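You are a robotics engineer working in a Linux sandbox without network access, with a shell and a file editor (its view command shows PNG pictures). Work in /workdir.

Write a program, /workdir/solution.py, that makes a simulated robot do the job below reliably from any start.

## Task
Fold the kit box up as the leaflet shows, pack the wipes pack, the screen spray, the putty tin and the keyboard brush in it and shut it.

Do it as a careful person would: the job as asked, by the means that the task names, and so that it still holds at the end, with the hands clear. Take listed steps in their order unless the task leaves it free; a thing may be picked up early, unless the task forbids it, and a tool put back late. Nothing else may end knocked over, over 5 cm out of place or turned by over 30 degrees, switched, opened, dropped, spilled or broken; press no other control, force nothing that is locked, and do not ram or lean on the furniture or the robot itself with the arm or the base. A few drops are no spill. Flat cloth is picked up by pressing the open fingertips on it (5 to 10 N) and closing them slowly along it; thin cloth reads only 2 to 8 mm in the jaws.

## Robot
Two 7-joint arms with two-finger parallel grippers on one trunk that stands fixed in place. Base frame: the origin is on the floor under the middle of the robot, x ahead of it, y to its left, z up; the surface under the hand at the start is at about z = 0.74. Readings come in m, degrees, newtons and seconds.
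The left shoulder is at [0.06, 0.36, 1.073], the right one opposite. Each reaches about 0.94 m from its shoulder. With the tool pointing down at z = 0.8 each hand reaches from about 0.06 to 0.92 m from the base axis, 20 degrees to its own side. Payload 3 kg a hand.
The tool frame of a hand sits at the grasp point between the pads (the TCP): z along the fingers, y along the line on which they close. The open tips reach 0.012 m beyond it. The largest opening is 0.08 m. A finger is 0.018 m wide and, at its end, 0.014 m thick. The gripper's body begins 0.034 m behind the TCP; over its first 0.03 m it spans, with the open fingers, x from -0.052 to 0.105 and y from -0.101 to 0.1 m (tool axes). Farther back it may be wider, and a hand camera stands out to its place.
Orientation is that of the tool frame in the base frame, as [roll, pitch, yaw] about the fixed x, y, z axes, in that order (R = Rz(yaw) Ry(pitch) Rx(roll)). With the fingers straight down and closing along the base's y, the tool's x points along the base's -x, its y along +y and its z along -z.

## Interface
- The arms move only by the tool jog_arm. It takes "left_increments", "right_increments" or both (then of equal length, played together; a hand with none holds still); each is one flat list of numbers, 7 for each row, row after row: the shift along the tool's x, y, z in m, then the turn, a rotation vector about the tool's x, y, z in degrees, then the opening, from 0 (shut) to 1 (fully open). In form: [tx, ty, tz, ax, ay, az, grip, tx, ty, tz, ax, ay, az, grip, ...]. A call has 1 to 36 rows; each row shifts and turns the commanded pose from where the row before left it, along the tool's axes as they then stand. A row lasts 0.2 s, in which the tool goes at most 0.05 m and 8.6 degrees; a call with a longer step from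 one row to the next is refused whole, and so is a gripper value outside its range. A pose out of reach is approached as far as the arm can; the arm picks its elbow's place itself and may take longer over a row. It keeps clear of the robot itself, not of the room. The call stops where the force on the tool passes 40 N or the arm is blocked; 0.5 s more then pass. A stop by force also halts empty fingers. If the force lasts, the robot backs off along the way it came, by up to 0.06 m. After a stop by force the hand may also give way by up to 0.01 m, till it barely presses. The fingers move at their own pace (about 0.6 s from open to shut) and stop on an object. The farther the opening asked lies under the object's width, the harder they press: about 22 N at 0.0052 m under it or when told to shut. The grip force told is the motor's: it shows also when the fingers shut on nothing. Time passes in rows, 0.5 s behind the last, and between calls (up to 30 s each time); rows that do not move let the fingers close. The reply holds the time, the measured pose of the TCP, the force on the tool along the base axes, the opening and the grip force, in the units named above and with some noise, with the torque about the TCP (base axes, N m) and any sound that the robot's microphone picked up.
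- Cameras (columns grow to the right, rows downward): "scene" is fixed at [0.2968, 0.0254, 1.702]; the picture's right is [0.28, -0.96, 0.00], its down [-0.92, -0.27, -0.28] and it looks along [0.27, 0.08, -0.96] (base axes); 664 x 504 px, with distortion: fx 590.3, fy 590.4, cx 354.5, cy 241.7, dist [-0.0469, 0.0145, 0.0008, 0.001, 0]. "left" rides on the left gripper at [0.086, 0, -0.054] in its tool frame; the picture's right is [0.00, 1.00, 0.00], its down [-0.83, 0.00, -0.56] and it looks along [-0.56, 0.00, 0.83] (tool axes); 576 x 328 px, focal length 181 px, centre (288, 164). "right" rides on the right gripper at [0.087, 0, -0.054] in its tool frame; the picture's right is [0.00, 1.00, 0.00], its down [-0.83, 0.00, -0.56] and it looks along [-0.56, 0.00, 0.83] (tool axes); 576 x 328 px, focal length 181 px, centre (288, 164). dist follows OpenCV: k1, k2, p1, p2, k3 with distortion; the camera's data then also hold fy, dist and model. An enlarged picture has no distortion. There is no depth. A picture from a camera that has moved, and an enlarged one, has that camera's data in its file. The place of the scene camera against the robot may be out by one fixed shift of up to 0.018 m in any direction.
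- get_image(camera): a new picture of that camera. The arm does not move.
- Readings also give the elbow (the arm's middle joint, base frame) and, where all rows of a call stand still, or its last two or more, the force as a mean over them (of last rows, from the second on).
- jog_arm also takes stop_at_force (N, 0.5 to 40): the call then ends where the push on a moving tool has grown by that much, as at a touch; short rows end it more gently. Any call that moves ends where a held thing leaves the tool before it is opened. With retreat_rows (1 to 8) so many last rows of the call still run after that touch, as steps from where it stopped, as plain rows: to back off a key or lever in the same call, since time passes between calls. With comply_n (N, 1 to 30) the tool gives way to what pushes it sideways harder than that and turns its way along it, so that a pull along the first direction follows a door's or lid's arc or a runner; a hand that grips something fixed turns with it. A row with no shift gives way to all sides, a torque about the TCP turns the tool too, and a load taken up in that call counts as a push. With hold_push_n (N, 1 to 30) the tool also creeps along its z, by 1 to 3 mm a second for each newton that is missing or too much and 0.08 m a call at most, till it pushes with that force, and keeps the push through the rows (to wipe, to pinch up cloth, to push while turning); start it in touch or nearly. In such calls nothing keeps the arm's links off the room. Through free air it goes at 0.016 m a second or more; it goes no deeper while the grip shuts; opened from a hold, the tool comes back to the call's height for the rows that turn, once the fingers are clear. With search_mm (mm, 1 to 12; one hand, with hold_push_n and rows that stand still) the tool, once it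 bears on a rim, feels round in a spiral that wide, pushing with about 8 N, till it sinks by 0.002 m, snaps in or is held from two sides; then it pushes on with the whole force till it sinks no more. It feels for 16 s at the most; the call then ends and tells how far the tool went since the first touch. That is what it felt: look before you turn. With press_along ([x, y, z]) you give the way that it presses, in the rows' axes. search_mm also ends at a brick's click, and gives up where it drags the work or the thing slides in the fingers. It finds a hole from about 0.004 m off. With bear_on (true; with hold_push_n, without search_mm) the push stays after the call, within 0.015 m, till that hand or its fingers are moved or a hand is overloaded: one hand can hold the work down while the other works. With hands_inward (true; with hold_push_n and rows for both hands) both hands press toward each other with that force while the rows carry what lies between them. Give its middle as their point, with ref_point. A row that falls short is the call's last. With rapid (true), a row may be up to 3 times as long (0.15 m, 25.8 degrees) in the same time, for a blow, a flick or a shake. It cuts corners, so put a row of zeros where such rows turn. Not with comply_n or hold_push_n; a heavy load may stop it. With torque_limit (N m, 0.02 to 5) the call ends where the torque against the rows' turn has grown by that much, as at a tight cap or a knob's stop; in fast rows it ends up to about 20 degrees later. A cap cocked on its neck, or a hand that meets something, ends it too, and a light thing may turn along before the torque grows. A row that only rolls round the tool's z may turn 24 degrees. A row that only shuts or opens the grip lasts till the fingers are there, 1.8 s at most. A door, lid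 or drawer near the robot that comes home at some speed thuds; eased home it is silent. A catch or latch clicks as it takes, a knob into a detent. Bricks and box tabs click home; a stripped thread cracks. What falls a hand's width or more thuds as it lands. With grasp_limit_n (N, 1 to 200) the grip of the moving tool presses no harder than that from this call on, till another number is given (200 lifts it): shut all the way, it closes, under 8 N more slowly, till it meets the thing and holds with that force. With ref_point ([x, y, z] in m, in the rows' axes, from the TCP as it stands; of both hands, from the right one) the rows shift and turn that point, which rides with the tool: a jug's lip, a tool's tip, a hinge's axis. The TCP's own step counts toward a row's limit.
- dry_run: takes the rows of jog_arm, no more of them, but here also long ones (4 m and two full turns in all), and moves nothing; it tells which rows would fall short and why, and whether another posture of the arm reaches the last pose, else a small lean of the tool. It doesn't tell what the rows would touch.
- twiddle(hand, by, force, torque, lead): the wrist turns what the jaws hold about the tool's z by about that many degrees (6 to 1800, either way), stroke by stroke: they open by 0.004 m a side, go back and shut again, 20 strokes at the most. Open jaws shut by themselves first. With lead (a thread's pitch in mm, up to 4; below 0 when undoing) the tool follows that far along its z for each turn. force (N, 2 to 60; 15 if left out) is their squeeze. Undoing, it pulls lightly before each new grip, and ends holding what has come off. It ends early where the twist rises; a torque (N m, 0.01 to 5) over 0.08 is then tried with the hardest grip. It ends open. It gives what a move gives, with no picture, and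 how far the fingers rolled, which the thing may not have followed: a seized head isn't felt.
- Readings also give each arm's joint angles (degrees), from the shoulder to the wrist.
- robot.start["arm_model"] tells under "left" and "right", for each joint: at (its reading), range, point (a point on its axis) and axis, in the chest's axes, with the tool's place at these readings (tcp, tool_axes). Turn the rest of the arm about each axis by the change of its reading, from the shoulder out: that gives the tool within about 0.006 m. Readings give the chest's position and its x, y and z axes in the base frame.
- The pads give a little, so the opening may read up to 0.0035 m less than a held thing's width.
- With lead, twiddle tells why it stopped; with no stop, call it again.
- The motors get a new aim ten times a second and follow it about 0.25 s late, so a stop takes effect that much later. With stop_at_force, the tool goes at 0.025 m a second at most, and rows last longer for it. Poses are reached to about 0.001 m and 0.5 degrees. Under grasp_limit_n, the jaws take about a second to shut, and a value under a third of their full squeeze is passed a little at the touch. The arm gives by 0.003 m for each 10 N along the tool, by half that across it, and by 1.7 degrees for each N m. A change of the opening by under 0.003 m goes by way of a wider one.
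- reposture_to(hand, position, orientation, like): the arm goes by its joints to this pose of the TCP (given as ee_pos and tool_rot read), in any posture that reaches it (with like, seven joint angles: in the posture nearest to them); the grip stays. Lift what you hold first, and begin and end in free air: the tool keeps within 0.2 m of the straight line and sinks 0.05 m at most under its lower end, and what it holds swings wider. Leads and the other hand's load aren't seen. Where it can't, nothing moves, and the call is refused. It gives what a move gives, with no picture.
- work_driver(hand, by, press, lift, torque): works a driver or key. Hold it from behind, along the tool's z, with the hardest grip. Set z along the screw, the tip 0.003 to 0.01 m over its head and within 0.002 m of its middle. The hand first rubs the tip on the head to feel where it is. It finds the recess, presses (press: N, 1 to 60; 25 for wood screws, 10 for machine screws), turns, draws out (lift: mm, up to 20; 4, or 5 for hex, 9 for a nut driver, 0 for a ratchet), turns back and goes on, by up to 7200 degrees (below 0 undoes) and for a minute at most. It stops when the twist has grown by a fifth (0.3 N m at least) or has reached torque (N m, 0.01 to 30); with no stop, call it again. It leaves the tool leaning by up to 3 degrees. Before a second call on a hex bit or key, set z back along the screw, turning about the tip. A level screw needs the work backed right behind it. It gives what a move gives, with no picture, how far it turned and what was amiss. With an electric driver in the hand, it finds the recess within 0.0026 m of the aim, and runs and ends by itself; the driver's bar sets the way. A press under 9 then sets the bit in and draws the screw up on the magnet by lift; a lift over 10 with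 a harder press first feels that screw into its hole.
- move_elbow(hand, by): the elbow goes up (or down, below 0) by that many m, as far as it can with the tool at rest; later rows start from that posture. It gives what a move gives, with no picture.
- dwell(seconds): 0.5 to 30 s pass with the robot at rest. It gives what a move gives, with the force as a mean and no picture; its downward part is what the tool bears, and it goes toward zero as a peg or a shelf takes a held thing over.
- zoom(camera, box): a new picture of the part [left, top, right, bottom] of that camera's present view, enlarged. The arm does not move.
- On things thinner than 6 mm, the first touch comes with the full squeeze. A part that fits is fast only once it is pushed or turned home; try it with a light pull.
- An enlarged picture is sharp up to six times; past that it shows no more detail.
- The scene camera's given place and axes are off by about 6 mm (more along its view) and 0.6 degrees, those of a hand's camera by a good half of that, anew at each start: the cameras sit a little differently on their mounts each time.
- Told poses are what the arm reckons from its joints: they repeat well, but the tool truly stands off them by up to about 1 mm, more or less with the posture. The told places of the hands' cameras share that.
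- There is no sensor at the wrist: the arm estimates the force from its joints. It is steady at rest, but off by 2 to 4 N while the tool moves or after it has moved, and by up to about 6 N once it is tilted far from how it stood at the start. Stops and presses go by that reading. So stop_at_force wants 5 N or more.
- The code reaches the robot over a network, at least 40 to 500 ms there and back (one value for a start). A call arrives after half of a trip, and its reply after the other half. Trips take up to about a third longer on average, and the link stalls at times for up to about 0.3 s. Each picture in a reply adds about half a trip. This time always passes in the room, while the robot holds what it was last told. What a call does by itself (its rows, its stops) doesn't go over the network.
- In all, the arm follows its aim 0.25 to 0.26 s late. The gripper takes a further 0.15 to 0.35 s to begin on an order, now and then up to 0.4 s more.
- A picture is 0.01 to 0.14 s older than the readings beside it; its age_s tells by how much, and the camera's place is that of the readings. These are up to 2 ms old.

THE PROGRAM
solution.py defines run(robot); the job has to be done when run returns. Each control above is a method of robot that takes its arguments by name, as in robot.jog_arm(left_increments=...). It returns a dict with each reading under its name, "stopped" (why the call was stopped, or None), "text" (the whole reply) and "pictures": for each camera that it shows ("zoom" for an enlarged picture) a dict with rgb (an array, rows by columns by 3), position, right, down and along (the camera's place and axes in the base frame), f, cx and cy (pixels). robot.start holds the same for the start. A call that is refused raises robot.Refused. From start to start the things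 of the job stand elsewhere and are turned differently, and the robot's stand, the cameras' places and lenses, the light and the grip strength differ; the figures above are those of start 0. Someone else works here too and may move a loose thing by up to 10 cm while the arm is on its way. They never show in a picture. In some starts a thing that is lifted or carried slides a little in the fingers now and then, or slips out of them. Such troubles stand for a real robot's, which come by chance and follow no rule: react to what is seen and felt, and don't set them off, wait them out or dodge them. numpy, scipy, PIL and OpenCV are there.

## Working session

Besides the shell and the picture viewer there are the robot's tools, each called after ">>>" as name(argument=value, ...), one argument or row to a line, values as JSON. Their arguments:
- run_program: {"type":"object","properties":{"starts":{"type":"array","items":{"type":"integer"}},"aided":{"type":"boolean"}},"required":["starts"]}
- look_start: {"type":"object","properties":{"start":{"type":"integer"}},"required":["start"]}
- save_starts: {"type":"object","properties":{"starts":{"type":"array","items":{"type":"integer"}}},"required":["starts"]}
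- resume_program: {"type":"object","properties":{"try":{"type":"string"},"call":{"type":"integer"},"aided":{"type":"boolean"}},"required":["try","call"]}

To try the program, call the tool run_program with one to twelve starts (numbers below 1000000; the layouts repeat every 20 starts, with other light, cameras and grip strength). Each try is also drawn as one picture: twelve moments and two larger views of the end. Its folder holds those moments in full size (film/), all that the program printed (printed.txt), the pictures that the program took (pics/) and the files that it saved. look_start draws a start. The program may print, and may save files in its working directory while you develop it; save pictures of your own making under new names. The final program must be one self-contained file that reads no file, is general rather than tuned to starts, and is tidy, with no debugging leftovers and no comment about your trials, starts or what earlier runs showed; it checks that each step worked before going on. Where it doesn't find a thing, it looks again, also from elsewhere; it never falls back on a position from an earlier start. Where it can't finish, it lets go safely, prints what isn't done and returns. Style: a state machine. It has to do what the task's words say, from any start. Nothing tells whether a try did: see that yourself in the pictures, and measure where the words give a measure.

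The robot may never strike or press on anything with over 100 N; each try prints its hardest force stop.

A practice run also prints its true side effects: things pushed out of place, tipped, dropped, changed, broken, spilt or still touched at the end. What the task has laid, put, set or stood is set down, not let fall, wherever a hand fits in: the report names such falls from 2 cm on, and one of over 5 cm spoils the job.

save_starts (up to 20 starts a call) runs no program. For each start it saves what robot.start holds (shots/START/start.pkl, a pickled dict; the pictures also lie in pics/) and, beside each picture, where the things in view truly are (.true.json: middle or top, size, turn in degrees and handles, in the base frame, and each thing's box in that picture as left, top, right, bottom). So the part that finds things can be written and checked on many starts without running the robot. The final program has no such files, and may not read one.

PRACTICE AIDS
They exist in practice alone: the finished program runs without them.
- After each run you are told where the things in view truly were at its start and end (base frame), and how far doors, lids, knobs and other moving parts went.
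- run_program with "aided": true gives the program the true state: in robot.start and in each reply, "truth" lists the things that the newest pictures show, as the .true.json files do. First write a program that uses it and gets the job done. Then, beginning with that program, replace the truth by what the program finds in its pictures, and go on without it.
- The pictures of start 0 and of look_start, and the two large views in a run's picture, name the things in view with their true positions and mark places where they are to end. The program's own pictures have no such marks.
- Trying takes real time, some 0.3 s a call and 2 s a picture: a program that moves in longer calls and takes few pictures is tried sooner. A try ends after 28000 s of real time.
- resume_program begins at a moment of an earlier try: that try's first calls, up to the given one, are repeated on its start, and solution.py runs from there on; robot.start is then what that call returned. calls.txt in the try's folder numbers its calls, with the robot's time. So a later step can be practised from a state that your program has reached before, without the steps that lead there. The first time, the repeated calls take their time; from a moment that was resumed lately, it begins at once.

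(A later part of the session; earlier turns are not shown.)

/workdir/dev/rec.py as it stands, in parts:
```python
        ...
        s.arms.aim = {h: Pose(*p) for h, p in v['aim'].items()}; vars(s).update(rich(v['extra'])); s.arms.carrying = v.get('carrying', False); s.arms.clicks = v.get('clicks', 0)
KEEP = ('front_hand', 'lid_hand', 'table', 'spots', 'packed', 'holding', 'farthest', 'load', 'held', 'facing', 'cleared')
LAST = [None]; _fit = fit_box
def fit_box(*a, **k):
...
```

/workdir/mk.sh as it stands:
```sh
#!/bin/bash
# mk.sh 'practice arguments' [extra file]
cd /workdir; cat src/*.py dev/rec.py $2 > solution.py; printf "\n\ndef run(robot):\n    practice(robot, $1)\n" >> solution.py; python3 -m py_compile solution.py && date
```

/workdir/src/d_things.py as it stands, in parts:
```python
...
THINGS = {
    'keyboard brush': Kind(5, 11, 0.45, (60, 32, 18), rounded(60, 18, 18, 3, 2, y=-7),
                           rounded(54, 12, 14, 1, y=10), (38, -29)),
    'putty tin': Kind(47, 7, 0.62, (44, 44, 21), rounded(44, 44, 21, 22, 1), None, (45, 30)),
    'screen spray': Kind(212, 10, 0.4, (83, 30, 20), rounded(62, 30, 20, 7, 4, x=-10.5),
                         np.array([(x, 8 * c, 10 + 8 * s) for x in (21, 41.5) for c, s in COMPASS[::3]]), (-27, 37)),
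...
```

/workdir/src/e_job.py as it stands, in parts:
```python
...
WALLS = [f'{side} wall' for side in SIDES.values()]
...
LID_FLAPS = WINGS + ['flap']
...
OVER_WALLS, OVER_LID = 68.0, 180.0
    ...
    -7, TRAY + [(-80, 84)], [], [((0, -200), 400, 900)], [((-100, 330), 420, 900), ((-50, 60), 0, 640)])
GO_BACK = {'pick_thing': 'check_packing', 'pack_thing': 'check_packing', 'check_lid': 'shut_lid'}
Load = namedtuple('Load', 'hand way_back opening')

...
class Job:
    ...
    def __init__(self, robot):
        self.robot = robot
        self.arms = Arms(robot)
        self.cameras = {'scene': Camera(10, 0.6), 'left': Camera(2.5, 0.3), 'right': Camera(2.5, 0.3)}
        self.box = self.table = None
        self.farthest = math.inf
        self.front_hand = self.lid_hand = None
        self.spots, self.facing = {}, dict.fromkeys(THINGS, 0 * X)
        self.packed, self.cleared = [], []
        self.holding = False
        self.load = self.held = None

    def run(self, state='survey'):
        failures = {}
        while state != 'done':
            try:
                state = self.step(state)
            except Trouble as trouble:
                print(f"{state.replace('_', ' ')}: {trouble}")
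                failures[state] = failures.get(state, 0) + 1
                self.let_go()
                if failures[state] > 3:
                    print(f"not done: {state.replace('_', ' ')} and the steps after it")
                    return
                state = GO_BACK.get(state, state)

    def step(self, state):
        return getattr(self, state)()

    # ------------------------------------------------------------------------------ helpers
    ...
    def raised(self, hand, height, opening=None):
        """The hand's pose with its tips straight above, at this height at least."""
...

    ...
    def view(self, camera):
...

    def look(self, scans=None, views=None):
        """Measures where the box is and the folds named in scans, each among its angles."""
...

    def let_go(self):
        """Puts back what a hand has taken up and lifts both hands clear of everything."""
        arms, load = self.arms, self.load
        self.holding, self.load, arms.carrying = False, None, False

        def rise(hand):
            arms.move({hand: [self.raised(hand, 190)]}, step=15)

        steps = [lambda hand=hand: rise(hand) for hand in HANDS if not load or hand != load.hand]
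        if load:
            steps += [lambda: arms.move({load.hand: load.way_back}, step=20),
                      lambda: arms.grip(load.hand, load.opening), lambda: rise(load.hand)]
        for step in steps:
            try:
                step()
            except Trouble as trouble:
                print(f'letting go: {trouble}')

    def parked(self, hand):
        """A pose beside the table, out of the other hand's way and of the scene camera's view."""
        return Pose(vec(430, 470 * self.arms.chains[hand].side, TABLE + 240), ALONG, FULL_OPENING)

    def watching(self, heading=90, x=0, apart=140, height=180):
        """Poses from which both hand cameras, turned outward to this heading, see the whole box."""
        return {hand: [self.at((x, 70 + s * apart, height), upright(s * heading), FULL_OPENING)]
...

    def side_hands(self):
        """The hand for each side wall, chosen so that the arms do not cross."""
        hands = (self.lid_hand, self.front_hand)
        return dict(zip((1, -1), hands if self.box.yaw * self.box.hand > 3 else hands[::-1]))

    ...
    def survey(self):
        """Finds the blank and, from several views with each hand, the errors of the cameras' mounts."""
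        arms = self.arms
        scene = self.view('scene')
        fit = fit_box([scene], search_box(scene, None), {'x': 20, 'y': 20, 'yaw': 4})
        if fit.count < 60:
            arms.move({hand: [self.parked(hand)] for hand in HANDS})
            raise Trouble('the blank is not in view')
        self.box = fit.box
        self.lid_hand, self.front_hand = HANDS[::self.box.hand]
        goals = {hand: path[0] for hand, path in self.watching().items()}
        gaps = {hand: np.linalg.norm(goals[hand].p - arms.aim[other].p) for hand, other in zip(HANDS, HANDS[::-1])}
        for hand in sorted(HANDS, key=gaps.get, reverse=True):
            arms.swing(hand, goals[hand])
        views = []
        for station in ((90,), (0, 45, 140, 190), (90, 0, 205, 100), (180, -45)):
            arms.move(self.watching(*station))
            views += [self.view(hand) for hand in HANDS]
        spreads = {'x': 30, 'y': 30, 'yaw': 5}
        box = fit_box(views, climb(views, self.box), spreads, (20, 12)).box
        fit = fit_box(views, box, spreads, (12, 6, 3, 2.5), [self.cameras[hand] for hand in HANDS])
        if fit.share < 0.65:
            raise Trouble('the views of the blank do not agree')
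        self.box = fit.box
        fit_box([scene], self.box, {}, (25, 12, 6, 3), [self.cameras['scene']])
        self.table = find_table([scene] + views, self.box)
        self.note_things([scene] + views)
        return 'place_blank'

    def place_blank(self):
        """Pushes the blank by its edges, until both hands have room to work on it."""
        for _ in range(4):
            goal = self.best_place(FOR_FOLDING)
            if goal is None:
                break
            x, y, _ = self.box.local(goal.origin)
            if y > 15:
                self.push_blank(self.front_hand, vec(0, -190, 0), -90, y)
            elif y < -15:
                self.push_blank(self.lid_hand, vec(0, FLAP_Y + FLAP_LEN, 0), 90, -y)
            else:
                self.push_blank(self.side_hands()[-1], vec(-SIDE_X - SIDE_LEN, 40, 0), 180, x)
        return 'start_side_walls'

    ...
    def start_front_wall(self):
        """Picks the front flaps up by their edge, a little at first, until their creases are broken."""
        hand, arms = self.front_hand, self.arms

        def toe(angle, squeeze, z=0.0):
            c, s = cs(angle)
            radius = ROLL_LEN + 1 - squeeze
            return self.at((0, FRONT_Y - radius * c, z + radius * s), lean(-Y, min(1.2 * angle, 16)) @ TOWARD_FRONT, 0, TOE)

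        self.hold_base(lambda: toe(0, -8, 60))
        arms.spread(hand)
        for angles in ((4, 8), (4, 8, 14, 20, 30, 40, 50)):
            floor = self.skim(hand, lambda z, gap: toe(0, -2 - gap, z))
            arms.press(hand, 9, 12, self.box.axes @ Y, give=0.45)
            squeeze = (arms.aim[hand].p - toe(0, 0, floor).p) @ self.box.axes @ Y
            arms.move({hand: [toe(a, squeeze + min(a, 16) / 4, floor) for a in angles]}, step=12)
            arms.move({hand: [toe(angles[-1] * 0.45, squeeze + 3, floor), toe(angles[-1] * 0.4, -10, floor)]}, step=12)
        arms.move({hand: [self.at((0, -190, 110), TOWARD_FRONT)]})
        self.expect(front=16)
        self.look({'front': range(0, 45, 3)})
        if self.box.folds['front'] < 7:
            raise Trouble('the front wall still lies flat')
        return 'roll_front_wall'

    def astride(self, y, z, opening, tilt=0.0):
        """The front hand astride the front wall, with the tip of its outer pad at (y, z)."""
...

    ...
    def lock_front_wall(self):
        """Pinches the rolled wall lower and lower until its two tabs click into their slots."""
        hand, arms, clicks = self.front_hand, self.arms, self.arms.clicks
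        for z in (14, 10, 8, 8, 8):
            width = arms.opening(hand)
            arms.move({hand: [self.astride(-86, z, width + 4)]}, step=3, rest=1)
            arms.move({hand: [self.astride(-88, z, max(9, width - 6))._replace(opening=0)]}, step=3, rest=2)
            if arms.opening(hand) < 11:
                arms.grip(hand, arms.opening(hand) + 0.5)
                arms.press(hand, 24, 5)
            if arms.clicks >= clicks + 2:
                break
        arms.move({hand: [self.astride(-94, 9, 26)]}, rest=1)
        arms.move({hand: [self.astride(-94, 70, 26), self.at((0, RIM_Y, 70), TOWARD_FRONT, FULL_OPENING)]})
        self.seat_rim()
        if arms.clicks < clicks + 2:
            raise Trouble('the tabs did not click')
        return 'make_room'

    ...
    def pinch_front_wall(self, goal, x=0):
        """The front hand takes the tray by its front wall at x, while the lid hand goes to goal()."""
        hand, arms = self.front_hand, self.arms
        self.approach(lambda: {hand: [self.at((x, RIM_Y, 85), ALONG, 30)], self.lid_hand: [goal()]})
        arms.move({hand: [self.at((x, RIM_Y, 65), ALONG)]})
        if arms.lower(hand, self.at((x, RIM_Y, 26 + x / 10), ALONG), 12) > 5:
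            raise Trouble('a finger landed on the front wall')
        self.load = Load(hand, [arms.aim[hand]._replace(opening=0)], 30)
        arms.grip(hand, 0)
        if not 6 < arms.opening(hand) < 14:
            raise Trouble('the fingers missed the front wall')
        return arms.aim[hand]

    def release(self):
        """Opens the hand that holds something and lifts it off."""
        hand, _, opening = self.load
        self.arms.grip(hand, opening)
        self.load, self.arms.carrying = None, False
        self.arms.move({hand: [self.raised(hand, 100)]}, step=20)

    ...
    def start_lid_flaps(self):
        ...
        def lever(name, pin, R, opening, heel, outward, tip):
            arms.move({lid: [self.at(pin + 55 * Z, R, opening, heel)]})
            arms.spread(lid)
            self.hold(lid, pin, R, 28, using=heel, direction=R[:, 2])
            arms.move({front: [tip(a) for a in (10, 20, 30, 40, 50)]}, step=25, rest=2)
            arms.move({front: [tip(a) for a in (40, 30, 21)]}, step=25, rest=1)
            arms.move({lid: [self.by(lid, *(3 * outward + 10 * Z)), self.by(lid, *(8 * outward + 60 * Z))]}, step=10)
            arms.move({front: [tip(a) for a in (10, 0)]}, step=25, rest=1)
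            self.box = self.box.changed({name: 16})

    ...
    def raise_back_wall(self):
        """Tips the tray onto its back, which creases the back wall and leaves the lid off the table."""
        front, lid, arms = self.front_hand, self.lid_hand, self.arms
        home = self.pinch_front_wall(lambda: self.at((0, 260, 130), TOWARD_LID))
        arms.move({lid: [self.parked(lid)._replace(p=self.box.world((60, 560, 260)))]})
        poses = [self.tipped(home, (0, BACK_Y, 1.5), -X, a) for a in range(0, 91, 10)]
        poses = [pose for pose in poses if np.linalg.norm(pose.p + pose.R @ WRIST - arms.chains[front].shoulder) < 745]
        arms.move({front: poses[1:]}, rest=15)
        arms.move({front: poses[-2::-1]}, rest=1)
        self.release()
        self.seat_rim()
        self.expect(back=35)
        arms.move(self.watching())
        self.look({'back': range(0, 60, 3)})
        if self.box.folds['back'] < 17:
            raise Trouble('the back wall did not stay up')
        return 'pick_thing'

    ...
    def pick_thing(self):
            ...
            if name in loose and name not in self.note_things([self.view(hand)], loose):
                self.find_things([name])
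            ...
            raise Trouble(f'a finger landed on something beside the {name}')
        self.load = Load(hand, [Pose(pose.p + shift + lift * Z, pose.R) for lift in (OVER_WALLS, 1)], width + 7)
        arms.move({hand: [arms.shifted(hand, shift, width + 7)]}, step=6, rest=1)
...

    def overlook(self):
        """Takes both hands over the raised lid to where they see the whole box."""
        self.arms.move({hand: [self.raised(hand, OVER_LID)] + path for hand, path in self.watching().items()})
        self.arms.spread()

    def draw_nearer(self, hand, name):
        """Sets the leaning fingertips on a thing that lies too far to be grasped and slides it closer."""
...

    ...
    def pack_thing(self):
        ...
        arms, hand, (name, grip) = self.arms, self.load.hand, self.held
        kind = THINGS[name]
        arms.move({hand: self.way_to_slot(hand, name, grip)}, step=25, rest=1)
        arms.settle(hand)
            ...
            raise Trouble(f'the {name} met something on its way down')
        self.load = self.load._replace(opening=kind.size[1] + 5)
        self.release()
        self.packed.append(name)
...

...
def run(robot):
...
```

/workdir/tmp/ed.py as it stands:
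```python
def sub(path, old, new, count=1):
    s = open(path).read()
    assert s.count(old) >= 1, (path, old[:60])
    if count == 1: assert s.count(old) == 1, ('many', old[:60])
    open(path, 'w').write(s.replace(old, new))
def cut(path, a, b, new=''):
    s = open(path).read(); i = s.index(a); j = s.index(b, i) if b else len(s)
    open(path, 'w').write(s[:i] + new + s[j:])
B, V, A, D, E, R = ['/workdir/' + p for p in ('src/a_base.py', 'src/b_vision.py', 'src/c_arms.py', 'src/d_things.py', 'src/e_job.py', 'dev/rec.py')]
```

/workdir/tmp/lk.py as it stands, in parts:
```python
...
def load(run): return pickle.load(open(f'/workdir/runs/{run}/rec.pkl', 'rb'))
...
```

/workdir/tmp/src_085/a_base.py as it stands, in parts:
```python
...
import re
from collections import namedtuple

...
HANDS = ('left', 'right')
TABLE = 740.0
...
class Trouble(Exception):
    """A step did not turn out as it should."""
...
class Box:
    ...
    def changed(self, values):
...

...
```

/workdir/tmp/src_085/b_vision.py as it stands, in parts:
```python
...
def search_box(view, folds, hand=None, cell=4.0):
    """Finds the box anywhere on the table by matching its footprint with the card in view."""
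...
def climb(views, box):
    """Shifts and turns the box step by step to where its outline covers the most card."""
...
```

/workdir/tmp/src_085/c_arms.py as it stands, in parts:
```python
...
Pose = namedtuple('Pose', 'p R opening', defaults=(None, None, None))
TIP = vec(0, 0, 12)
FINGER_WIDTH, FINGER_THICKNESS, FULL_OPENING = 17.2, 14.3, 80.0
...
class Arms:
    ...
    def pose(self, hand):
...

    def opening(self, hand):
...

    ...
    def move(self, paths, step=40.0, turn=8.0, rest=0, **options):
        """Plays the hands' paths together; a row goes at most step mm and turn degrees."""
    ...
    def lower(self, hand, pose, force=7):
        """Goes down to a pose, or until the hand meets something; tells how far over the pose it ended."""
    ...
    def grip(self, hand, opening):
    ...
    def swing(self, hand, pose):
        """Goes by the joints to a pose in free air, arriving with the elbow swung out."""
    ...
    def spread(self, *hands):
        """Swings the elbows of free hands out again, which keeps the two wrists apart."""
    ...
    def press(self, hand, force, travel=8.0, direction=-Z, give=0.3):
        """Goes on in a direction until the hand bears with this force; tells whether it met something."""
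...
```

```bash
cd /workdir && cat > tmp/e1.py <<'EOF'
exec(open('/workdir/tmp/ed.py').read())
sub(E, '''GO_BACK = {'pick_thing': 'check_packing', 'pack_thing': 'check_packing', 'check_lid': 'shut_lid'}
''', '''
# After a trouble in a state: the folds that are measured again, and the state that goes on if it is another.
FRONT_FOLDS, LID_FOLDS = ['front', 'rim', 'inner'], ['back', 'lid', 'near wing']
UNSURE = {'start_side_walls': WALLS, 'fold_side_walls': WALLS, 'start_front_wall': ['front'],
          'roll_front_wall': FRONT_FOLDS, 'lock_front_wall': FRONT_FOLDS, 'start_lid_flaps': LID_FLAPS,
          'crease_lid_flaps': LID_FLAPS, 'raise_back_wall': ['back'], 'pick_thing': ['back'], 'pack_thing': ['back'],
          'check_packing': ['back'], 'shut_lid': LID_FOLDS, 'check_lid': LID_FOLDS}
GO_BACK = {'lock_front_wall': 'roll_front_wall', 'pick_thing': 'check_packing', 'pack_thing': 'check_packing',
           'clear_way': 'check_packing', 'check_lid': 'shut_lid'}
''')
cut(E, "    def run(self, state='survey'):", "    def step(self", '''    def run(self, state='survey'):
        failures = Counter()
        while state != 'done':
            try:
                state = self.step(state)
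            except Trouble as trouble:
                print(f"{state.replace('_', ' ')}: {trouble}")
                self.let_go()
                if state != 'take_stock':
                    self.troubled = state
                failures[self.troubled, len(self.packed)] += 1
                if max(failures.values()) > 4:
                    print(f"not done: {self.troubled.replace('_', ' ')} and the steps after it")
                    return
                state = 'survey' if state == 'survey' else 'take_stock'

''')
sub(B, "from collections import namedtuple", "from collections import Counter, namedtuple")
sub(E, "        self.load = self.held = None\n", "        self.load = self.held = self.troubled = None\n")
cut(E, "        def rise(hand):\n", "        for step in steps:", '''        def rise(hand):
            if arms.opening(hand) > max(4, arms.aim[hand].opening + 2):
                arms.grip(hand, min(arms.opening(hand) + 16, FULL_OPENING))
            arms.move({hand: [self.raised(hand, 190)]}, step=15)

        steps = [lambda hand=hand: rise(hand) for hand in HANDS if not load or hand != load.hand]
        if load:
            steps += [lambda: arms.move({load.hand: load.way_back[:-1] + [load.way_back[-1]._replace(p=load.way_back[-1].p + 12 * Z)]}, step=20),
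                      lambda: arms.lower(load.hand, load.way_back[-1]),
                      lambda: arms.grip(load.hand, load.opening), lambda: rise(load.hand)]
''')
cut(E, '''        scene = self.view('scene')
        fit = fit_box([scene], search_box(scene, None)''', "        views = []\n", '''        for hand in HANDS:
            arms.swing(hand, self.parked(hand))
        scene = self.view('scene')
        fit = fit_box([scene], search_box(scene, None), {'x': 20, 'y': 20, 'yaw': 4})
        if fit.count < 60:
            raise Trouble('the blank is not in view')
        self.box = fit.box
        self.lid_hand, self.front_hand = HANDS[::self.box.hand]
''')
sub(E, '''    def place_blank(self):''', '''    def take_stock(self):
        """After a trouble, finds the box again and measures the folds that may have changed."""
        scans = dict.fromkeys(UNSURE.get(self.troubled, ()), range(0, 101, 4))
        try:
            self.overlook()
            self.look(scans)
        except Trouble:
            self.arms.move({hand: [self.parked(hand)] for hand in HANDS})
            scene = self.view('scene')
            self.box = climb([scene], search_box(scene, self.box.folds, self.box.hand))
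            self.overlook()
            self.look(scans)
        return GO_BACK.get(self.troubled, self.troubled)

    def place_blank(self):''')
cut(E, "        hand, arms, clicks = self.front_hand, self.arms, self.arms.clicks\n", "        arms.move({hand: [self.astride(-94, 9, 26)]}", '''        hand, arms = self.front_hand, self.arms
        for z in (14, 10, *[8] * 7):
            with contextlib.suppress(Trouble):
                width = arms.opening(hand)
                arms.move({hand: [self.astride(-86, z, width + 4)]}, step=3, rest=1)
                arms.move({hand: [self.astride(-88, z, max(9, width - 6))._replace(opening=0)]}, step=3, rest=2)
                if arms.opening(hand) < 11:
                    arms.grip(hand, arms.opening(hand) + 0.5)
                    arms.press(hand, 24, 5)
            if arms.clicks >= 2:
                break
''')
sub(E, "        if arms.clicks < clicks + 2:", "        if arms.clicks < 2:")
sub(E, "        arms.move({front: poses[-2::-1]}, rest=1)\n", "        arms.move({front: poses[-2:0:-1]})\n        arms.lower(front, home, 12)\n")
sub(E, "            arms.move({front: [tip(a) for a in (10, 0)]}, step=25, rest=1)\n", "            arms.move({front: [tip(a) for a in (10, 4)]}, step=25)\n            arms.move({front: [tip(0)]}, step=3, rest=1)\n")
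cut(E, "    def overlook(self):", "    def draw_nearer(")
sub(E, "    def side_hands(self):", '''    def overlook(self):
        """Takes both hands up, over a raised lid, and to where they see the whole box."""
        self.arms.move({hand: [self.raised(hand, OVER_LID)] + path for hand, path in self.watching().items()})
        self.arms.spread()

    def side_hands(self):''')
sub(R, "'facing', 'cleared')", "'facing', 'cleared', 'troubled')")
EOF
python3 tmp/e1.py; ./mk.sh "tries=3"
```

```text
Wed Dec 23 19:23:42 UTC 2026
```

```bash
cd /workdir && cat > tmp/e1.py <<'EOF'
exec(open('/workdir/tmp/ed.py').read())
sub(E, "Load = namedtuple('Load', 'hand way_back opening')", "Load = namedtuple('Load', 'hand home opening lift', defaults=(10,))")
cut(E, "    def let_go(self):", "    def parked(self", '''    def let_go(self):
        """Puts back what a hand has taken up and lifts both hands clear of everything."""
        arms, load = self.arms, self.load
        self.holding, self.load, arms.carrying = False, None, False
        for hand in sorted(HANDS, key=lambda hand: bool(load) and hand == load.hand):
            try:
                if load and hand == load.hand and arms.opening(hand) > 4:
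                    self.put_back(load)
                elif arms.opening(hand) > max(4, arms.aim[hand].opening + 2):
                    arms.grip(hand, min(arms.opening(hand) + 16, FULL_OPENING))
                arms.move({hand: [self.raised(hand, 190)]}, step=15)
            except Trouble as trouble:
                print(f'letting go: {trouble}')

    def put_back(self, load):
        """Sets a load down where it was taken up, or on what is in the way, and opens the hand."""
        arms, (hand, home, opening, lift) = self.arms, load
        over = [home._replace(p=home.p + height * Z) for height in (lift, min(lift, 30))]
        with contextlib.suppress(Trouble):
            arms.move({hand: [self.raised(hand, over[0].p[2] - TABLE - TIP[2]), *over]}, step=20)
        arms.lower(hand, home, 10)
        arms.grip(hand, opening)

''')
sub(E, "Load(hand, [arms.aim[hand]._replace(opening=0)], 30)", "Load(hand, arms.aim[hand]._replace(opening=0), 30)")
sub(E, "        hand, _, opening = self.load\n        self.arms.grip(hand, opening)", "        hand = self.load.hand\n        self.arms.grip(hand, self.load.opening)")
sub(E, "Load(hand, [Pose(pose.p + shift + lift * Z, pose.R) for lift in (OVER_WALLS, 1)], width + 7)", "Load(hand, Pose(pose.p + shift, pose.R, 0), width + 6)")
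sub(E, "        kind = THINGS[name]\n        arms.move({hand: self.way_to_slot", "        kind, self.load = THINGS[name], self.load._replace(lift=OVER_LID)\n        arms.move({hand: self.way_to_slot")
sub(E, "        self.load = self.load._replace(opening=kind.size[1] + 5)\n", "")
EOF
python3 tmp/e1.py; ./mk.sh "tries=3"
```

```text
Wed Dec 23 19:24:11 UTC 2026
```

>>> run_program(
  starts=[10,2,4,7],
  aided=true,
)

```text
start 10: the program ran to its end; ended at 661 s after 412 calls; force stops 0; side effects: none; picture: runs/087_start10/film.png
truly, at the start (base frame, m): kit box middle [0.39, -0.07, 0.741], turned 12.0 degrees; wipes pack middle [0.592, 0.093, 0.75], turned -163.0 degrees; kit box inside top [0.389, -0.068, 0.743], turned 12.0 degrees; screen spray middle [0.487, 0.263, 0.75], turned -12.0 degrees; putty tin middle [0.623, -0.226, 0.75], turned -169.0 degrees; keyboard brush middle [0.614, 0.019, 0.749], turned 170.0 degrees; kit box inner wall middle [0.424, -0.23, 0.741], turned to 0.0 degrees (shut 90.0, open 0.0); kit box wall top middle [0.418, -0.203, 0.741], turned to -0.0 degrees (shut 90.0, open 0.0); kit box right front ear middle [0.514, -0.156, 0.741], turned to -0.0 degrees (shut 90.0, open 0.0); kit box front wall middle [0.412, -0.176, 0.741], turned to -0.0 degrees (shut 90.0, open 0.0); kit box right side middle [0.491, -0.048, 0.741], turned to -0.0 degrees (shut 90.0, open 0.0); kit box left front ear middle [0.311, -0.199, 0.741], turned to -0.0 degrees (shut 90.0, open 0.0); kit box left side middle [0.288, -0.092, 0.741], turned to -0.0 degrees (shut 90.0, open 0.0); folded teal t-shirt middle [0.464, -0.479, 0.769], turned -89.0 degrees; box leaflet middle [0.788, 0.071, 0.873], turned -93.0 degrees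; folded teal t-shirt middle [0.469, -0.472, 0.75], turned -91.0 degrees
truly, at the end (base frame, m): kit box inside top [0.487, -0.196, 0.743], turned -8.0 degrees; kit box wall top middle [0.476, -0.278, 0.791], turned to 87.2 degrees (shut 90.0, open 0.0); kit box lid middle [0.487, -0.193, 0.787], turned to 92.1 degrees (shut 90.0, open 0.0); kit box inner wall middle [0.476, -0.274, 0.767], turned to 91.9 degrees (shut 90.0, open 0.0); kit box front wall middle [0.475, -0.281, 0.766], turned to 89.4 degrees (shut 90.0, open 0.0); kit box left lid wing middle [0.412, -0.185, 0.768], turned to 87.8 degrees (shut 90.0, open 0.0); kit box left side middle [0.408, -0.187, 0.766], turned to 89.5 degrees (shut 90.0, open 0.0); kit box right side middle [0.565, -0.208, 0.766], turned to 89.5 degrees (shut 90.0, open 0.0); kit box back wall middle [0.497, -0.114, 0.766], turned to 90.4 degrees (shut 90.0, open 0.0); folded teal t-shirt middle [0.464, -0.479, 0.769], turned -89.0 degrees; folded teal t-shirt middle [0.469, -0.472, 0.75], turned -91.0 degrees; box leaflet middle [0.788, 0.071, 0.873], turned -93.0 degrees
truly, parts that move: kit box inner wall turns from 90 (shut) to 0 (open) degrees: 0 at the start, 0 to 111.4 on the way, 91.9 at the end; kit box wall top turns from 90 (shut) to 0 (open) degrees: -0 at the start, -0 to 96.6 on the way, 87.2 at the end; kit box right front ear turns from 90 (shut) to 0 (open) degrees: -0 at the start, -36 to 136.6 on the way, 89.6 at the end; kit box front wall turns from 90 (shut) to 0 (open) degrees: -0 at the start, -0 to 90.5 on the way, 89.4 at the end; kit box right side turns from 90 (shut) to 0 (open) degrees: -0 at the start, -0 to 150.2 on the way, 89.5 at the end; kit box left front ear turns from 90 (shut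) to 0 (open) degrees: -0 at the start, -47.6 to 140.8 on the way, 89.6 at the end; kit box left side turns from 90 (shut) to 0 (open) degrees: -0 at the start, -0 to 153.3 on the way, 89.5 at the end; kit box lid flap turns from 90 (shut) to 0 (open) degrees: 0 at the start, 0 to 172 on the way, 97.8 at the end

su0 pb15 ssw28(gap11) fsw64 ffe77 sfw95 rfw112 lfw117 mr139 fbe155 slf174 clf226(gap19) rbw245 pt264 pt276 cp282 pt285 pt298 cp304 pt307 pt319 cp325 pt328 cw331 cp348 pt351 pt363 cp369 tts372 sl385 cl409

start 2: the program ran to its end; ended at 703 s after 388 calls; force stops 0; side effects: none; picture: runs/087_start2/film.png
truly, at the start (base frame, m): kit box middle [0.528, 0.044, 0.741], turned 30.0 degrees; wipes pack middle [0.736, 0.197, 0.75], turned 42.0 degrees; kit box inside top [0.527, 0.046, 0.743], turned 30.0 degrees; screen spray middle [0.747, 0.323, 0.75], turned 133.0 degrees; putty tin middle [0.744, -0.018, 0.75], turned 27.0 degrees; keyboard brush middle [0.758, 0.065, 0.749], turned -41.0 degrees; kit box inner wall middle [0.611, -0.097, 0.741], turned to 0.0 degrees (shut 90.0, open 0.0); kit box wall top middle [0.597, -0.074, 0.741], turned to -0.0 degrees (shut 90.0, open 0.0); kit box front wall middle [0.583, -0.05, 0.741], turned to -0.0 degrees (shut 90.0, open 0.0); kit box left front ear middle [0.494, -0.103, 0.741], turned to -0.0 degrees (shut 90.0, open 0.0); kit box right front ear middle [0.673, 0.002, 0.741], turned to -0.0 degrees (shut 90.0, open 0.0); kit box right lid wing middle [0.5, 0.278, 0.741], turned to 0.0 degrees (shut 90.0, open 0.0); kit box left side middle [0.438, -0.008, 0.741], turned to 0.0 degrees (shut 90.0, open 0.0); kit box lid flap middle [0.371, 0.313, 0.741], turned to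 0.0 degrees (shut 90.0, open 0.0); folded teal t-shirt middle [0.564, -0.379, 0.769], turned -89.0 degrees; kit box right back ear middle [0.563, 0.19, 0.741], turned to 0.0 degrees (shut 90.0, open 0.0)
truly, at the end (base frame, m): kit box inside top [0.534, -0.053, 0.743], turned -7.0 degrees; kit box wall top middle [0.524, -0.135, 0.791], turned to 87.8 degrees (shut 90.0, open 0.0); kit box lid middle [0.535, -0.05, 0.787], turned to 92.1 degrees (shut 90.0, open 0.0); kit box inner wall middle [0.524, -0.131, 0.767], turned to 91.3 degrees (shut 90.0, open 0.0); kit box front wall middle [0.523, -0.138, 0.766], turned to 89.4 degrees (shut 90.0, open 0.0); kit box left lid wing middle [0.46, -0.042, 0.768], turned to 87.8 degrees (shut 90.0, open 0.0); kit box left side middle [0.455, -0.044, 0.766], turned to 89.5 degrees (shut 90.0, open 0.0); kit box right side middle [0.613, -0.065, 0.766], turned to 89.5 degrees (shut 90.0, open 0.0); kit box back wall middle [0.545, 0.029, 0.766], turned to 90.4 degrees (shut 90.0, open 0.0); folded teal t-shirt middle [0.564, -0.379, 0.769], turned -89.0 degrees; folded teal t-shirt middle [0.569, -0.372, 0.75], turned -91.0 degrees; box leaflet middle [0.927, 0.094, 0.873], turned -89.0 degrees
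truly, parts that move: kit box inner wall turns from 90 (shut) to 0 (open) degrees: 0 at the start, 0 to 108.8 on the way, 91.3 at the end; kit box wall top turns from 90 (shut) to 0 (open) degrees: -0 at the start, -0 to 92.8 on the way, 87.8 at the end; kit box front wall turns from 90 (shut) to 0 (open) degrees: -0 at the start, -0 to 90.5 on the way, 89.4 at the end; kit box left front ear turns from 90 (shut) to 0 (open) degrees: -0 at the start, -41.9 to 138.9 on the way, 89.6 at the end; kit box right front ear turns from 90 (shut) to 0 (open) degrees: -0 at the start, -35.3 to 139.7 on the way, 89.6 at the end; kit box right lid wing turns from 90 (shut) to 0 (open) degrees: 0 at the start, -0.1 to 172 on the way, 92.4 at the end; kit box left side turns from 90 (shut) to 0 (open) degrees: 0 at the start, -0.3 to 151.7 on the way, 89.5 at the end; kit box lid flap turns from 90 (shut) to 0 (open) degrees: 0 at the start, 0 to 172 on the way, 97.9 at the end

su0 pb15 ssw15 fsw75 ffe88 sfw106 rfw122 lfw127 mr142 fbe158 slf177 clf225(gap18) rbw246 pt266 pt278 cp284 pt287 pt299 cp305 pt308 pt320 cp326 pt329 pt341 cp347 tts350 sl362 cl385

start 4: the program ran to its end; ended at 746 s after 402 calls; force stops 0; side effects: none; picture: runs/087_start4/film.png
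truly, at the start (base frame, m): kit box middle [0.556, -0.033, 0.741], turned 25.0 degrees; wipes pack middle [0.774, 0.111, 0.75], turned 108.0 degrees; kit box inside top [0.556, -0.031, 0.743], turned 25.0 degrees; screen spray middle [0.63, 0.227, 0.75], turned -128.0 degrees; putty tin middle [0.828, -0.188, 0.75], turned -162.0 degrees; keyboard brush middle [0.752, -0.04, 0.749], turned 124.0 degrees; kit box left front ear middle [0.509, -0.176, 0.741], turned to -0.0 degrees (shut 90.0, open 0.0); kit box inner wall middle [0.626, -0.181, 0.741], turned to 0.0 degrees (shut 90.0, open 0.0); kit box right lid wing middle [0.55, 0.202, 0.741], turned to 0.0 degrees (shut 90.0, open 0.0); kit box wall top middle [0.614, -0.156, 0.741], turned to -0.0 degrees (shut 90.0, open 0.0); kit box lid flap middle [0.425, 0.249, 0.741], turned to 0.0 degrees (shut 90.0, open 0.0); kit box front wall middle [0.602, -0.131, 0.741], turned to -0.0 degrees (shut 90.0, open 0.0); kit box lid middle [0.467, 0.16, 0.741], turned to -0.0 degrees (shut 90.0, open 0.0); kit box left side middle [0.462, -0.076, 0.741], turned to 0.0 degrees (shut 90.0, open 0.0); folded teal t-shirt middle [0.614, -0.479, 0.769], turned -89.0 degrees; kit box right back ear middle [0.604, 0.109, 0.741], turned to 0.0 degrees (shut 90.0, open 0.0)
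truly, at the end (base frame, m): kit box inside top [0.52, -0.136, 0.743], turned -10.0 degrees; kit box wall top middle [0.506, -0.218, 0.791], turned to 88.2 degrees (shut 90.0, open 0.0); kit box lid middle [0.521, -0.133, 0.787], turned to 92.1 degrees (shut 90.0, open 0.0); kit box inner wall middle [0.507, -0.214, 0.767], turned to 91.0 degrees (shut 90.0, open 0.0); kit box front wall middle [0.506, -0.221, 0.766], turned to 89.4 degrees (shut 90.0, open 0.0); kit box left lid wing middle [0.446, -0.123, 0.768], turned to 87.8 degrees (shut 90.0, open 0.0); kit box right lid wing middle [0.593, -0.148, 0.768], turned to 92.9 degrees (shut 90.0, open 0.0); kit box left side middle [0.442, -0.124, 0.766], turned to 89.5 degrees (shut 90.0, open 0.0); kit box right side middle [0.598, -0.151, 0.766], turned to 89.5 degrees (shut 90.0, open 0.0); kit box back wall middle [0.534, -0.055, 0.766], turned to 90.4 degrees (shut 90.0, open 0.0); folded teal t-shirt middle [0.614, -0.479, 0.769], turned -89.0 degrees; folded teal t-shirt middle [0.619, -0.472, 0.75], turned -91.0 degrees; box leaflet middle [0.953, 0.078, 0.873], turned -88.0 degrees
truly, parts that move: kit box left front ear turns from 90 (shut) to 0 (open) degrees: -0 at the start, -27.8 to 137.4 on the way, 89.6 at the end; kit box inner wall turns from 90 (shut) to 0 (open) degrees: 0 at the start, 0 to 109.1 on the way, 91 at the end; kit box right lid wing turns from 90 (shut) to 0 (open) degrees: 0 at the start, -0.1 to 172 on the way, 92.9 at the end; kit box wall top turns from 90 (shut) to 0 (open) degrees: -0 at the start, -0 to 96.8 on the way, 88.2 at the end; kit box lid flap turns from 90 (shut) to 0 (open) degrees: 0 at the start, 0 to 172 on the way, 98.1 at the end; kit box front wall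 turns from 90 (shut) to 0 (open) degrees: -0 at the start, -0 to 90.5 on the way, 89.4 at the end; kit box lid turns from 90 (shut) to 0 (open) degrees: -0 at the start, -3 to 92.1 on the way, 92.1 at the end; kit box left side turns from 90 (shut) to 0 (open) degrees: 0 at the start, -0.1 to 147.9 on the way, 89.5 at the end

su0 pb15 ssw15 fsw73 ffe86 sfw105 rfw121 lfw127 mr138 fbe154 slf174 clf221(gap17) rbw240 pt260 pt272 cp278 pt281 pt305 cp311 pt314 pt332 cp338 pt341 pt353 cp359 tts362 sl374 cl399

start 7: the program ran to its end; ended at 662 s after 385 calls; force stops 1, the hardest at 40 N; side effects: none; picture: runs/087_start7/film.png
truly, at the start (base frame, m): kit box middle [0.516, -0.04, 0.741], turned 22.0 degrees; wipes pack middle [0.726, -0.031, 0.75], turned 154.0 degrees; kit box inside top [0.516, -0.038, 0.743], turned 22.0 degrees; screen spray middle [0.737, 0.122, 0.75], turned 179.0 degrees; putty tin middle [0.727, -0.116, 0.75], turned 95.0 degrees; keyboard brush middle [0.732, -0.187, 0.749], turned 143.0 degrees; kit box inner wall middle [0.578, -0.192, 0.741], turned to 0.0 degrees (shut 90.0, open 0.0); kit box wall top middle [0.568, -0.166, 0.741], turned to -0.0 degrees (shut 90.0, open 0.0); kit box front wall middle [0.557, -0.14, 0.741], turned to -0.0 degrees (shut 90.0, open 0.0); kit box left front ear middle [0.462, -0.18, 0.741], turned to -0.0 degrees (shut 90.0, open 0.0); kit box right back ear middle [0.572, 0.1, 0.741], turned to 0.0 degrees (shut 90.0, open 0.0); kit box right lid wing middle [0.522, 0.195, 0.741], turned to 0.0 degrees (shut 90.0, open 0.0); folded teal t-shirt middle [0.564, -0.529, 0.769], turned -89.0 degrees; folded teal t-shirt middle [0.569, -0.522, 0.75], turned -91.0 degrees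; kit box back wall middle [0.476, 0.061, 0.741], turned to -0.0 degrees (shut 90.0, open 0.0); kit box lid middle [0.437, 0.157, 0.741], turned to 0.0 degrees (shut 90.0, open 0.0)
truly, at the end (base frame, m): kit box inside top [0.534, -0.084, 0.743], turned -10.0 degrees; kit box wall top middle [0.519, -0.165, 0.791], turned to 87.8 degrees (shut 90.0, open 0.0); kit box lid middle [0.535, -0.081, 0.787], turned to 92.1 degrees (shut 90.0, open 0.0); kit box inner wall middle [0.52, -0.161, 0.767], turned to 91.3 degrees (shut 90.0, open 0.0); kit box front wall middle [0.519, -0.168, 0.766], turned to 89.4 degrees (shut 90.0, open 0.0); kit box left lid wing middle [0.46, -0.07, 0.768], turned to 87.8 degrees (shut 90.0, open 0.0); kit box right lid wing middle [0.607, -0.096, 0.768], turned to 92.6 degrees (shut 90.0, open 0.0); kit box left side middle [0.456, -0.071, 0.766], turned to 89.5 degrees (shut 90.0, open 0.0); kit box right side middle [0.612, -0.1, 0.766], turned to 89.5 degrees (shut 90.0, open 0.0); kit box back wall middle [0.549, -0.003, 0.766], turned to 90.4 degrees (shut 90.0, open 0.0); folded teal t-shirt middle [0.564, -0.529, 0.769], turned -89.0 degrees; folded teal t-shirt middle [0.569, -0.522, 0.75], turned -91.0 degrees; box leaflet middle [0.918, -0.092, 0.873], turned -96.0 degrees
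truly, parts that move: kit box inner wall turns from 90 (shut) to 0 (open) degrees: 0 at the start, 0 to 110.4 on the way, 91.3 at the end; kit box wall top turns from 90 (shut) to 0 (open) degrees: -0 at the start, -0 to 97 on the way, 87.8 at the end; kit box front wall turns from 90 (shut) to 0 (open) degrees: -0 at the start, -0 to 90.5 on the way, 89.4 at the end; kit box left front ear turns from 90 (shut) to 0 (open) degrees: -0 at the start, -39.8 to 136.9 on the way, 89.6 at the end; kit box right back ear turns from 90 (shut) to 0 (open) degrees: 0 at the start, -38.3 to 172 on the way, 83.7 at the end; kit box right lid wing turns from 90 (shut) to 0 (open) degrees: 0 at the start, -0.1 to 172 on the way, 92.6 at the end; kit box back wall turns from 90 (shut) to 0 (open) degrees: -0 at the start, -4.3 to 90.6 on the way, 90.4 at the end; kit box lid turns from 90 (shut) to 0 (open) degrees: 0 at the start, -3 to 92.1 on the way, 92.1 at the end
crease lid flaps: a move ended early: stopped in row 10 (left hand): the force on the tool passed its limit at 40 N (the readings are from after the stop); the commanded pose is now the measured one
TROUBLE crease_lid_flaps a move ended early: stopped in row 10 (left hand): the force on the tool passed its limit at 40 N (the readings are from after the stop); the commanded pose is now the measured one
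su0 pb15 ssw15 fsw53 ffe66 sfw85 rfw103 lfw108 mr125 fbe141 slf160 clf209!(gap18) ts222 clf225 rbw241 pt261 pt273 cp279 pt282 pt294 cp300 pt303 pt315 cp321 pt324 pt336 cp342 tts345 sl358 cl382
```

```bash
cd /workdir && grep -n -B2 -A5 "TROUBLE" runs/087_start7/log.txt | cut -c1-250; python3 tmp/cl.py 087_start7 209 220 | cut -c1-200; for s in 2 4; do sed -n 3,12p runs/087_start$s/log.txt | cut -c1-200; done
```

```text
32-  look #212 sh0.89/255 at 521,-82,1 err[ 1.4 -1.4] -0.2 fl=22/20 fbe=89/90 fw=18/16 nbe=90/90 nw=15/12
33-   ! 220 ['stopped in row 10 (left hand): the force on the tool passed its limit at 40 N (the readings are from after the stop); the commanded pose is now the measured one']
34:TROUBLE crease_lid_flaps a move ended early: stopped in row 10 (left hand): the force on the tool passed its limit at 40 N (the readings are from after the stop); the commanded pose is now the measured one
35- at #220 t=369 F[1 152 16][-1 1 -1]w60 D[-82 259 20][-2 0 2]w80 fbe=90 fw=89 fw=93 fl=20 in=92 nbe=90 nw=89 nw=12 box[0.6 3.3 1. ] tilt0
36-== crease_lid_flaps #209-220 t=369 gap 18('block', 'block') fmax 30 sw[70, 57]
37-  look #225 sh0.92/485 at 523,-80,2 err[ 0. -2.] 0.9 fl=21/20 fbe=93/90 fw=93/93 nbe=90 nw=10/12
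38-== take_stock #222-225 t=378 gap 166('block', 'block') fmax 1 sw[57, 57]
39-  look #228 sh0.87/236 at 524,-80,2 err[ 0.8 -1.8] 0.8 fl=22/20 fbe=90/90 fw=92/93 nbe=90/90 nw=14/12
210 jog16 F[0 149.6 91.2][1 -0 -1]w60 D[1.3 333.8 111.1][-1 -0 1]w80 box=[-1 2 1] fbe=90 fla=20 flw=16 fs=89 nbe=90 nlw=12 ns=89 rim=87 tilt=0
213 jog5 F[0.5 149.5 17.3][-0 -0 -1]w60 D[1.3 333.9 111 ][-1 0 0]w80 box=[-1 1 1] fbe=90 fla=20 flw=16 fs=89 inn=92 nbe=90 nlw=12 ns=89 tilt=0
214 jog4 F[0.8 149.7 15.4][-2 -3 8]w60 D[1.1 333.8 111.1][-1 0 0]w80 box=[-1 1 2] fbe=90 fla=20 flw=16 fs=89 inn=92 nbe=90 nlw=12 ns=89 tilt=0
215 jog4 F[1.2 150.2 15.2][-4 -6 21]w60 D[0.9 333.8 111.3][-1 -0 0]w80 box=[-0 2 2] fbe=90 fla=20 flw=16 fs=89 inn=92 nbe=90 nlw=12 ns=89 tilt=0
216 jog3 F[1.2 150.2 15.1][-6 -9 28]w60 D[0.8 333.8 111.4][-2 1 0]w80
217 jog8 F[1.4 150.4 15 ][-5 -8 28]w60 D[82.4 259.7 19.7][-1 -2 3]w80
218 jog21 F[0.6 151.6 15.1][-5 -5 27]w60 D[8 260.5 24.1][2 -0 11]w80 box=[1 3 2] fbe=90 fla=20 flw=172 fs=89 inn=92 nbe=90 nlw=12 ns=89 tilt=0
219 jog11 F[0.6 151.7 15.1][-6 -5 26]w60 D[69.4 259.7 77.2][-1 -1 -1]w80 box=[1 3 2] fbe=90 fla=20 flw=93 fs=89 inn=92 nbe=90 nlw=12 ns=89 tilt=0
220 jog10 F[0.8 151.6 15.5][-1 1 -1]w60 D[-81.8 259.5 20.2][-2 0 2]w80 box=[1 3 1] fbe=90 fla=20 flw=93 fs=89 inn=92 nbe=90 nlw=12 ns=89 tilt=0
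== place_blank #15-15 t=27 gap 999() fmax 0 sw[34, 41]
  look #19 sh0.81/226 at 528,45,30 err[0.6 0.5] 0.2 
  look #36 sh0.82/235 at 531,46,31 err[2.1 0.1] -0.1 fw=7/8
  look #39 sh0.84/236 at 530,46,31 err[1.9 0.3] -0.2 fw=7/8
  look #58 sh0.66/188 at 534,48,32 err[ 2.6 -2.3] 0.6 fw=14/15
  look #62 sh0.65/180 at 535,48,32 err[ 2.4 -3. ] 0.6 fw=14/15
  look #75 sh0.83/223 at 530,47,31 err[-0.3 -1.3] 0.1 fw=20/20 nw=16/13
== start_side_walls #15-75 t=124 gap 44('cam', 'wrist') fmax 30 sw[50, 48]
  look #78 sh0.81/217 at 531,47,31 err[ 0.  -1.6] -0.0 fw=20/20 nw=15/13
  look #82 sh0.69/237 at 534,51,32 err[ 0.5 -0.3] -0.3 fw=130/136 nw=129/129
== place_blank #15-15 t=28 gap 999() fmax 0 sw[27, 43]
  look #19 sh0.89/242 at 558,-33,25 err[ 1.6 -1. ] 0.3 
  look #36 sh0.81/220 at 560,-31,26 err[ 2.1 -1.4] 0.1 fw=7/7
  look #39 sh0.84/235 at 559,-32,26 err[ 1.8 -1.6] 0.0 fw=7/7
  look #56 sh0.66/194 at 562,-32,27 err[ 2.3 -3.1] 0.7 fw=15/15
  look #60 sh0.71/194 at 562,-32,27 err[ 2.  -2.8] 0.5 fw=15/15
  look #73 sh0.81/227 at 558,-33,26 err[ 0.2 -1.9] 0.3 fw=21/21 nw=15/13
== start_side_walls #15-73 t=128 gap 41('cam', 'wrist') fmax 27 sw[52, 49]
  look #76 sh0.83/227 at 558,-32,26 err[ 0.3 -1.5] 0.3 fw=21/21 nw=15/13
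  look #80 sh0.81/200 at 572,-27,27 err[ 0.4 -3.1] 0.4 fw=136/142 ffe=0/-10 fbe=0/-11 nw=114/113
```

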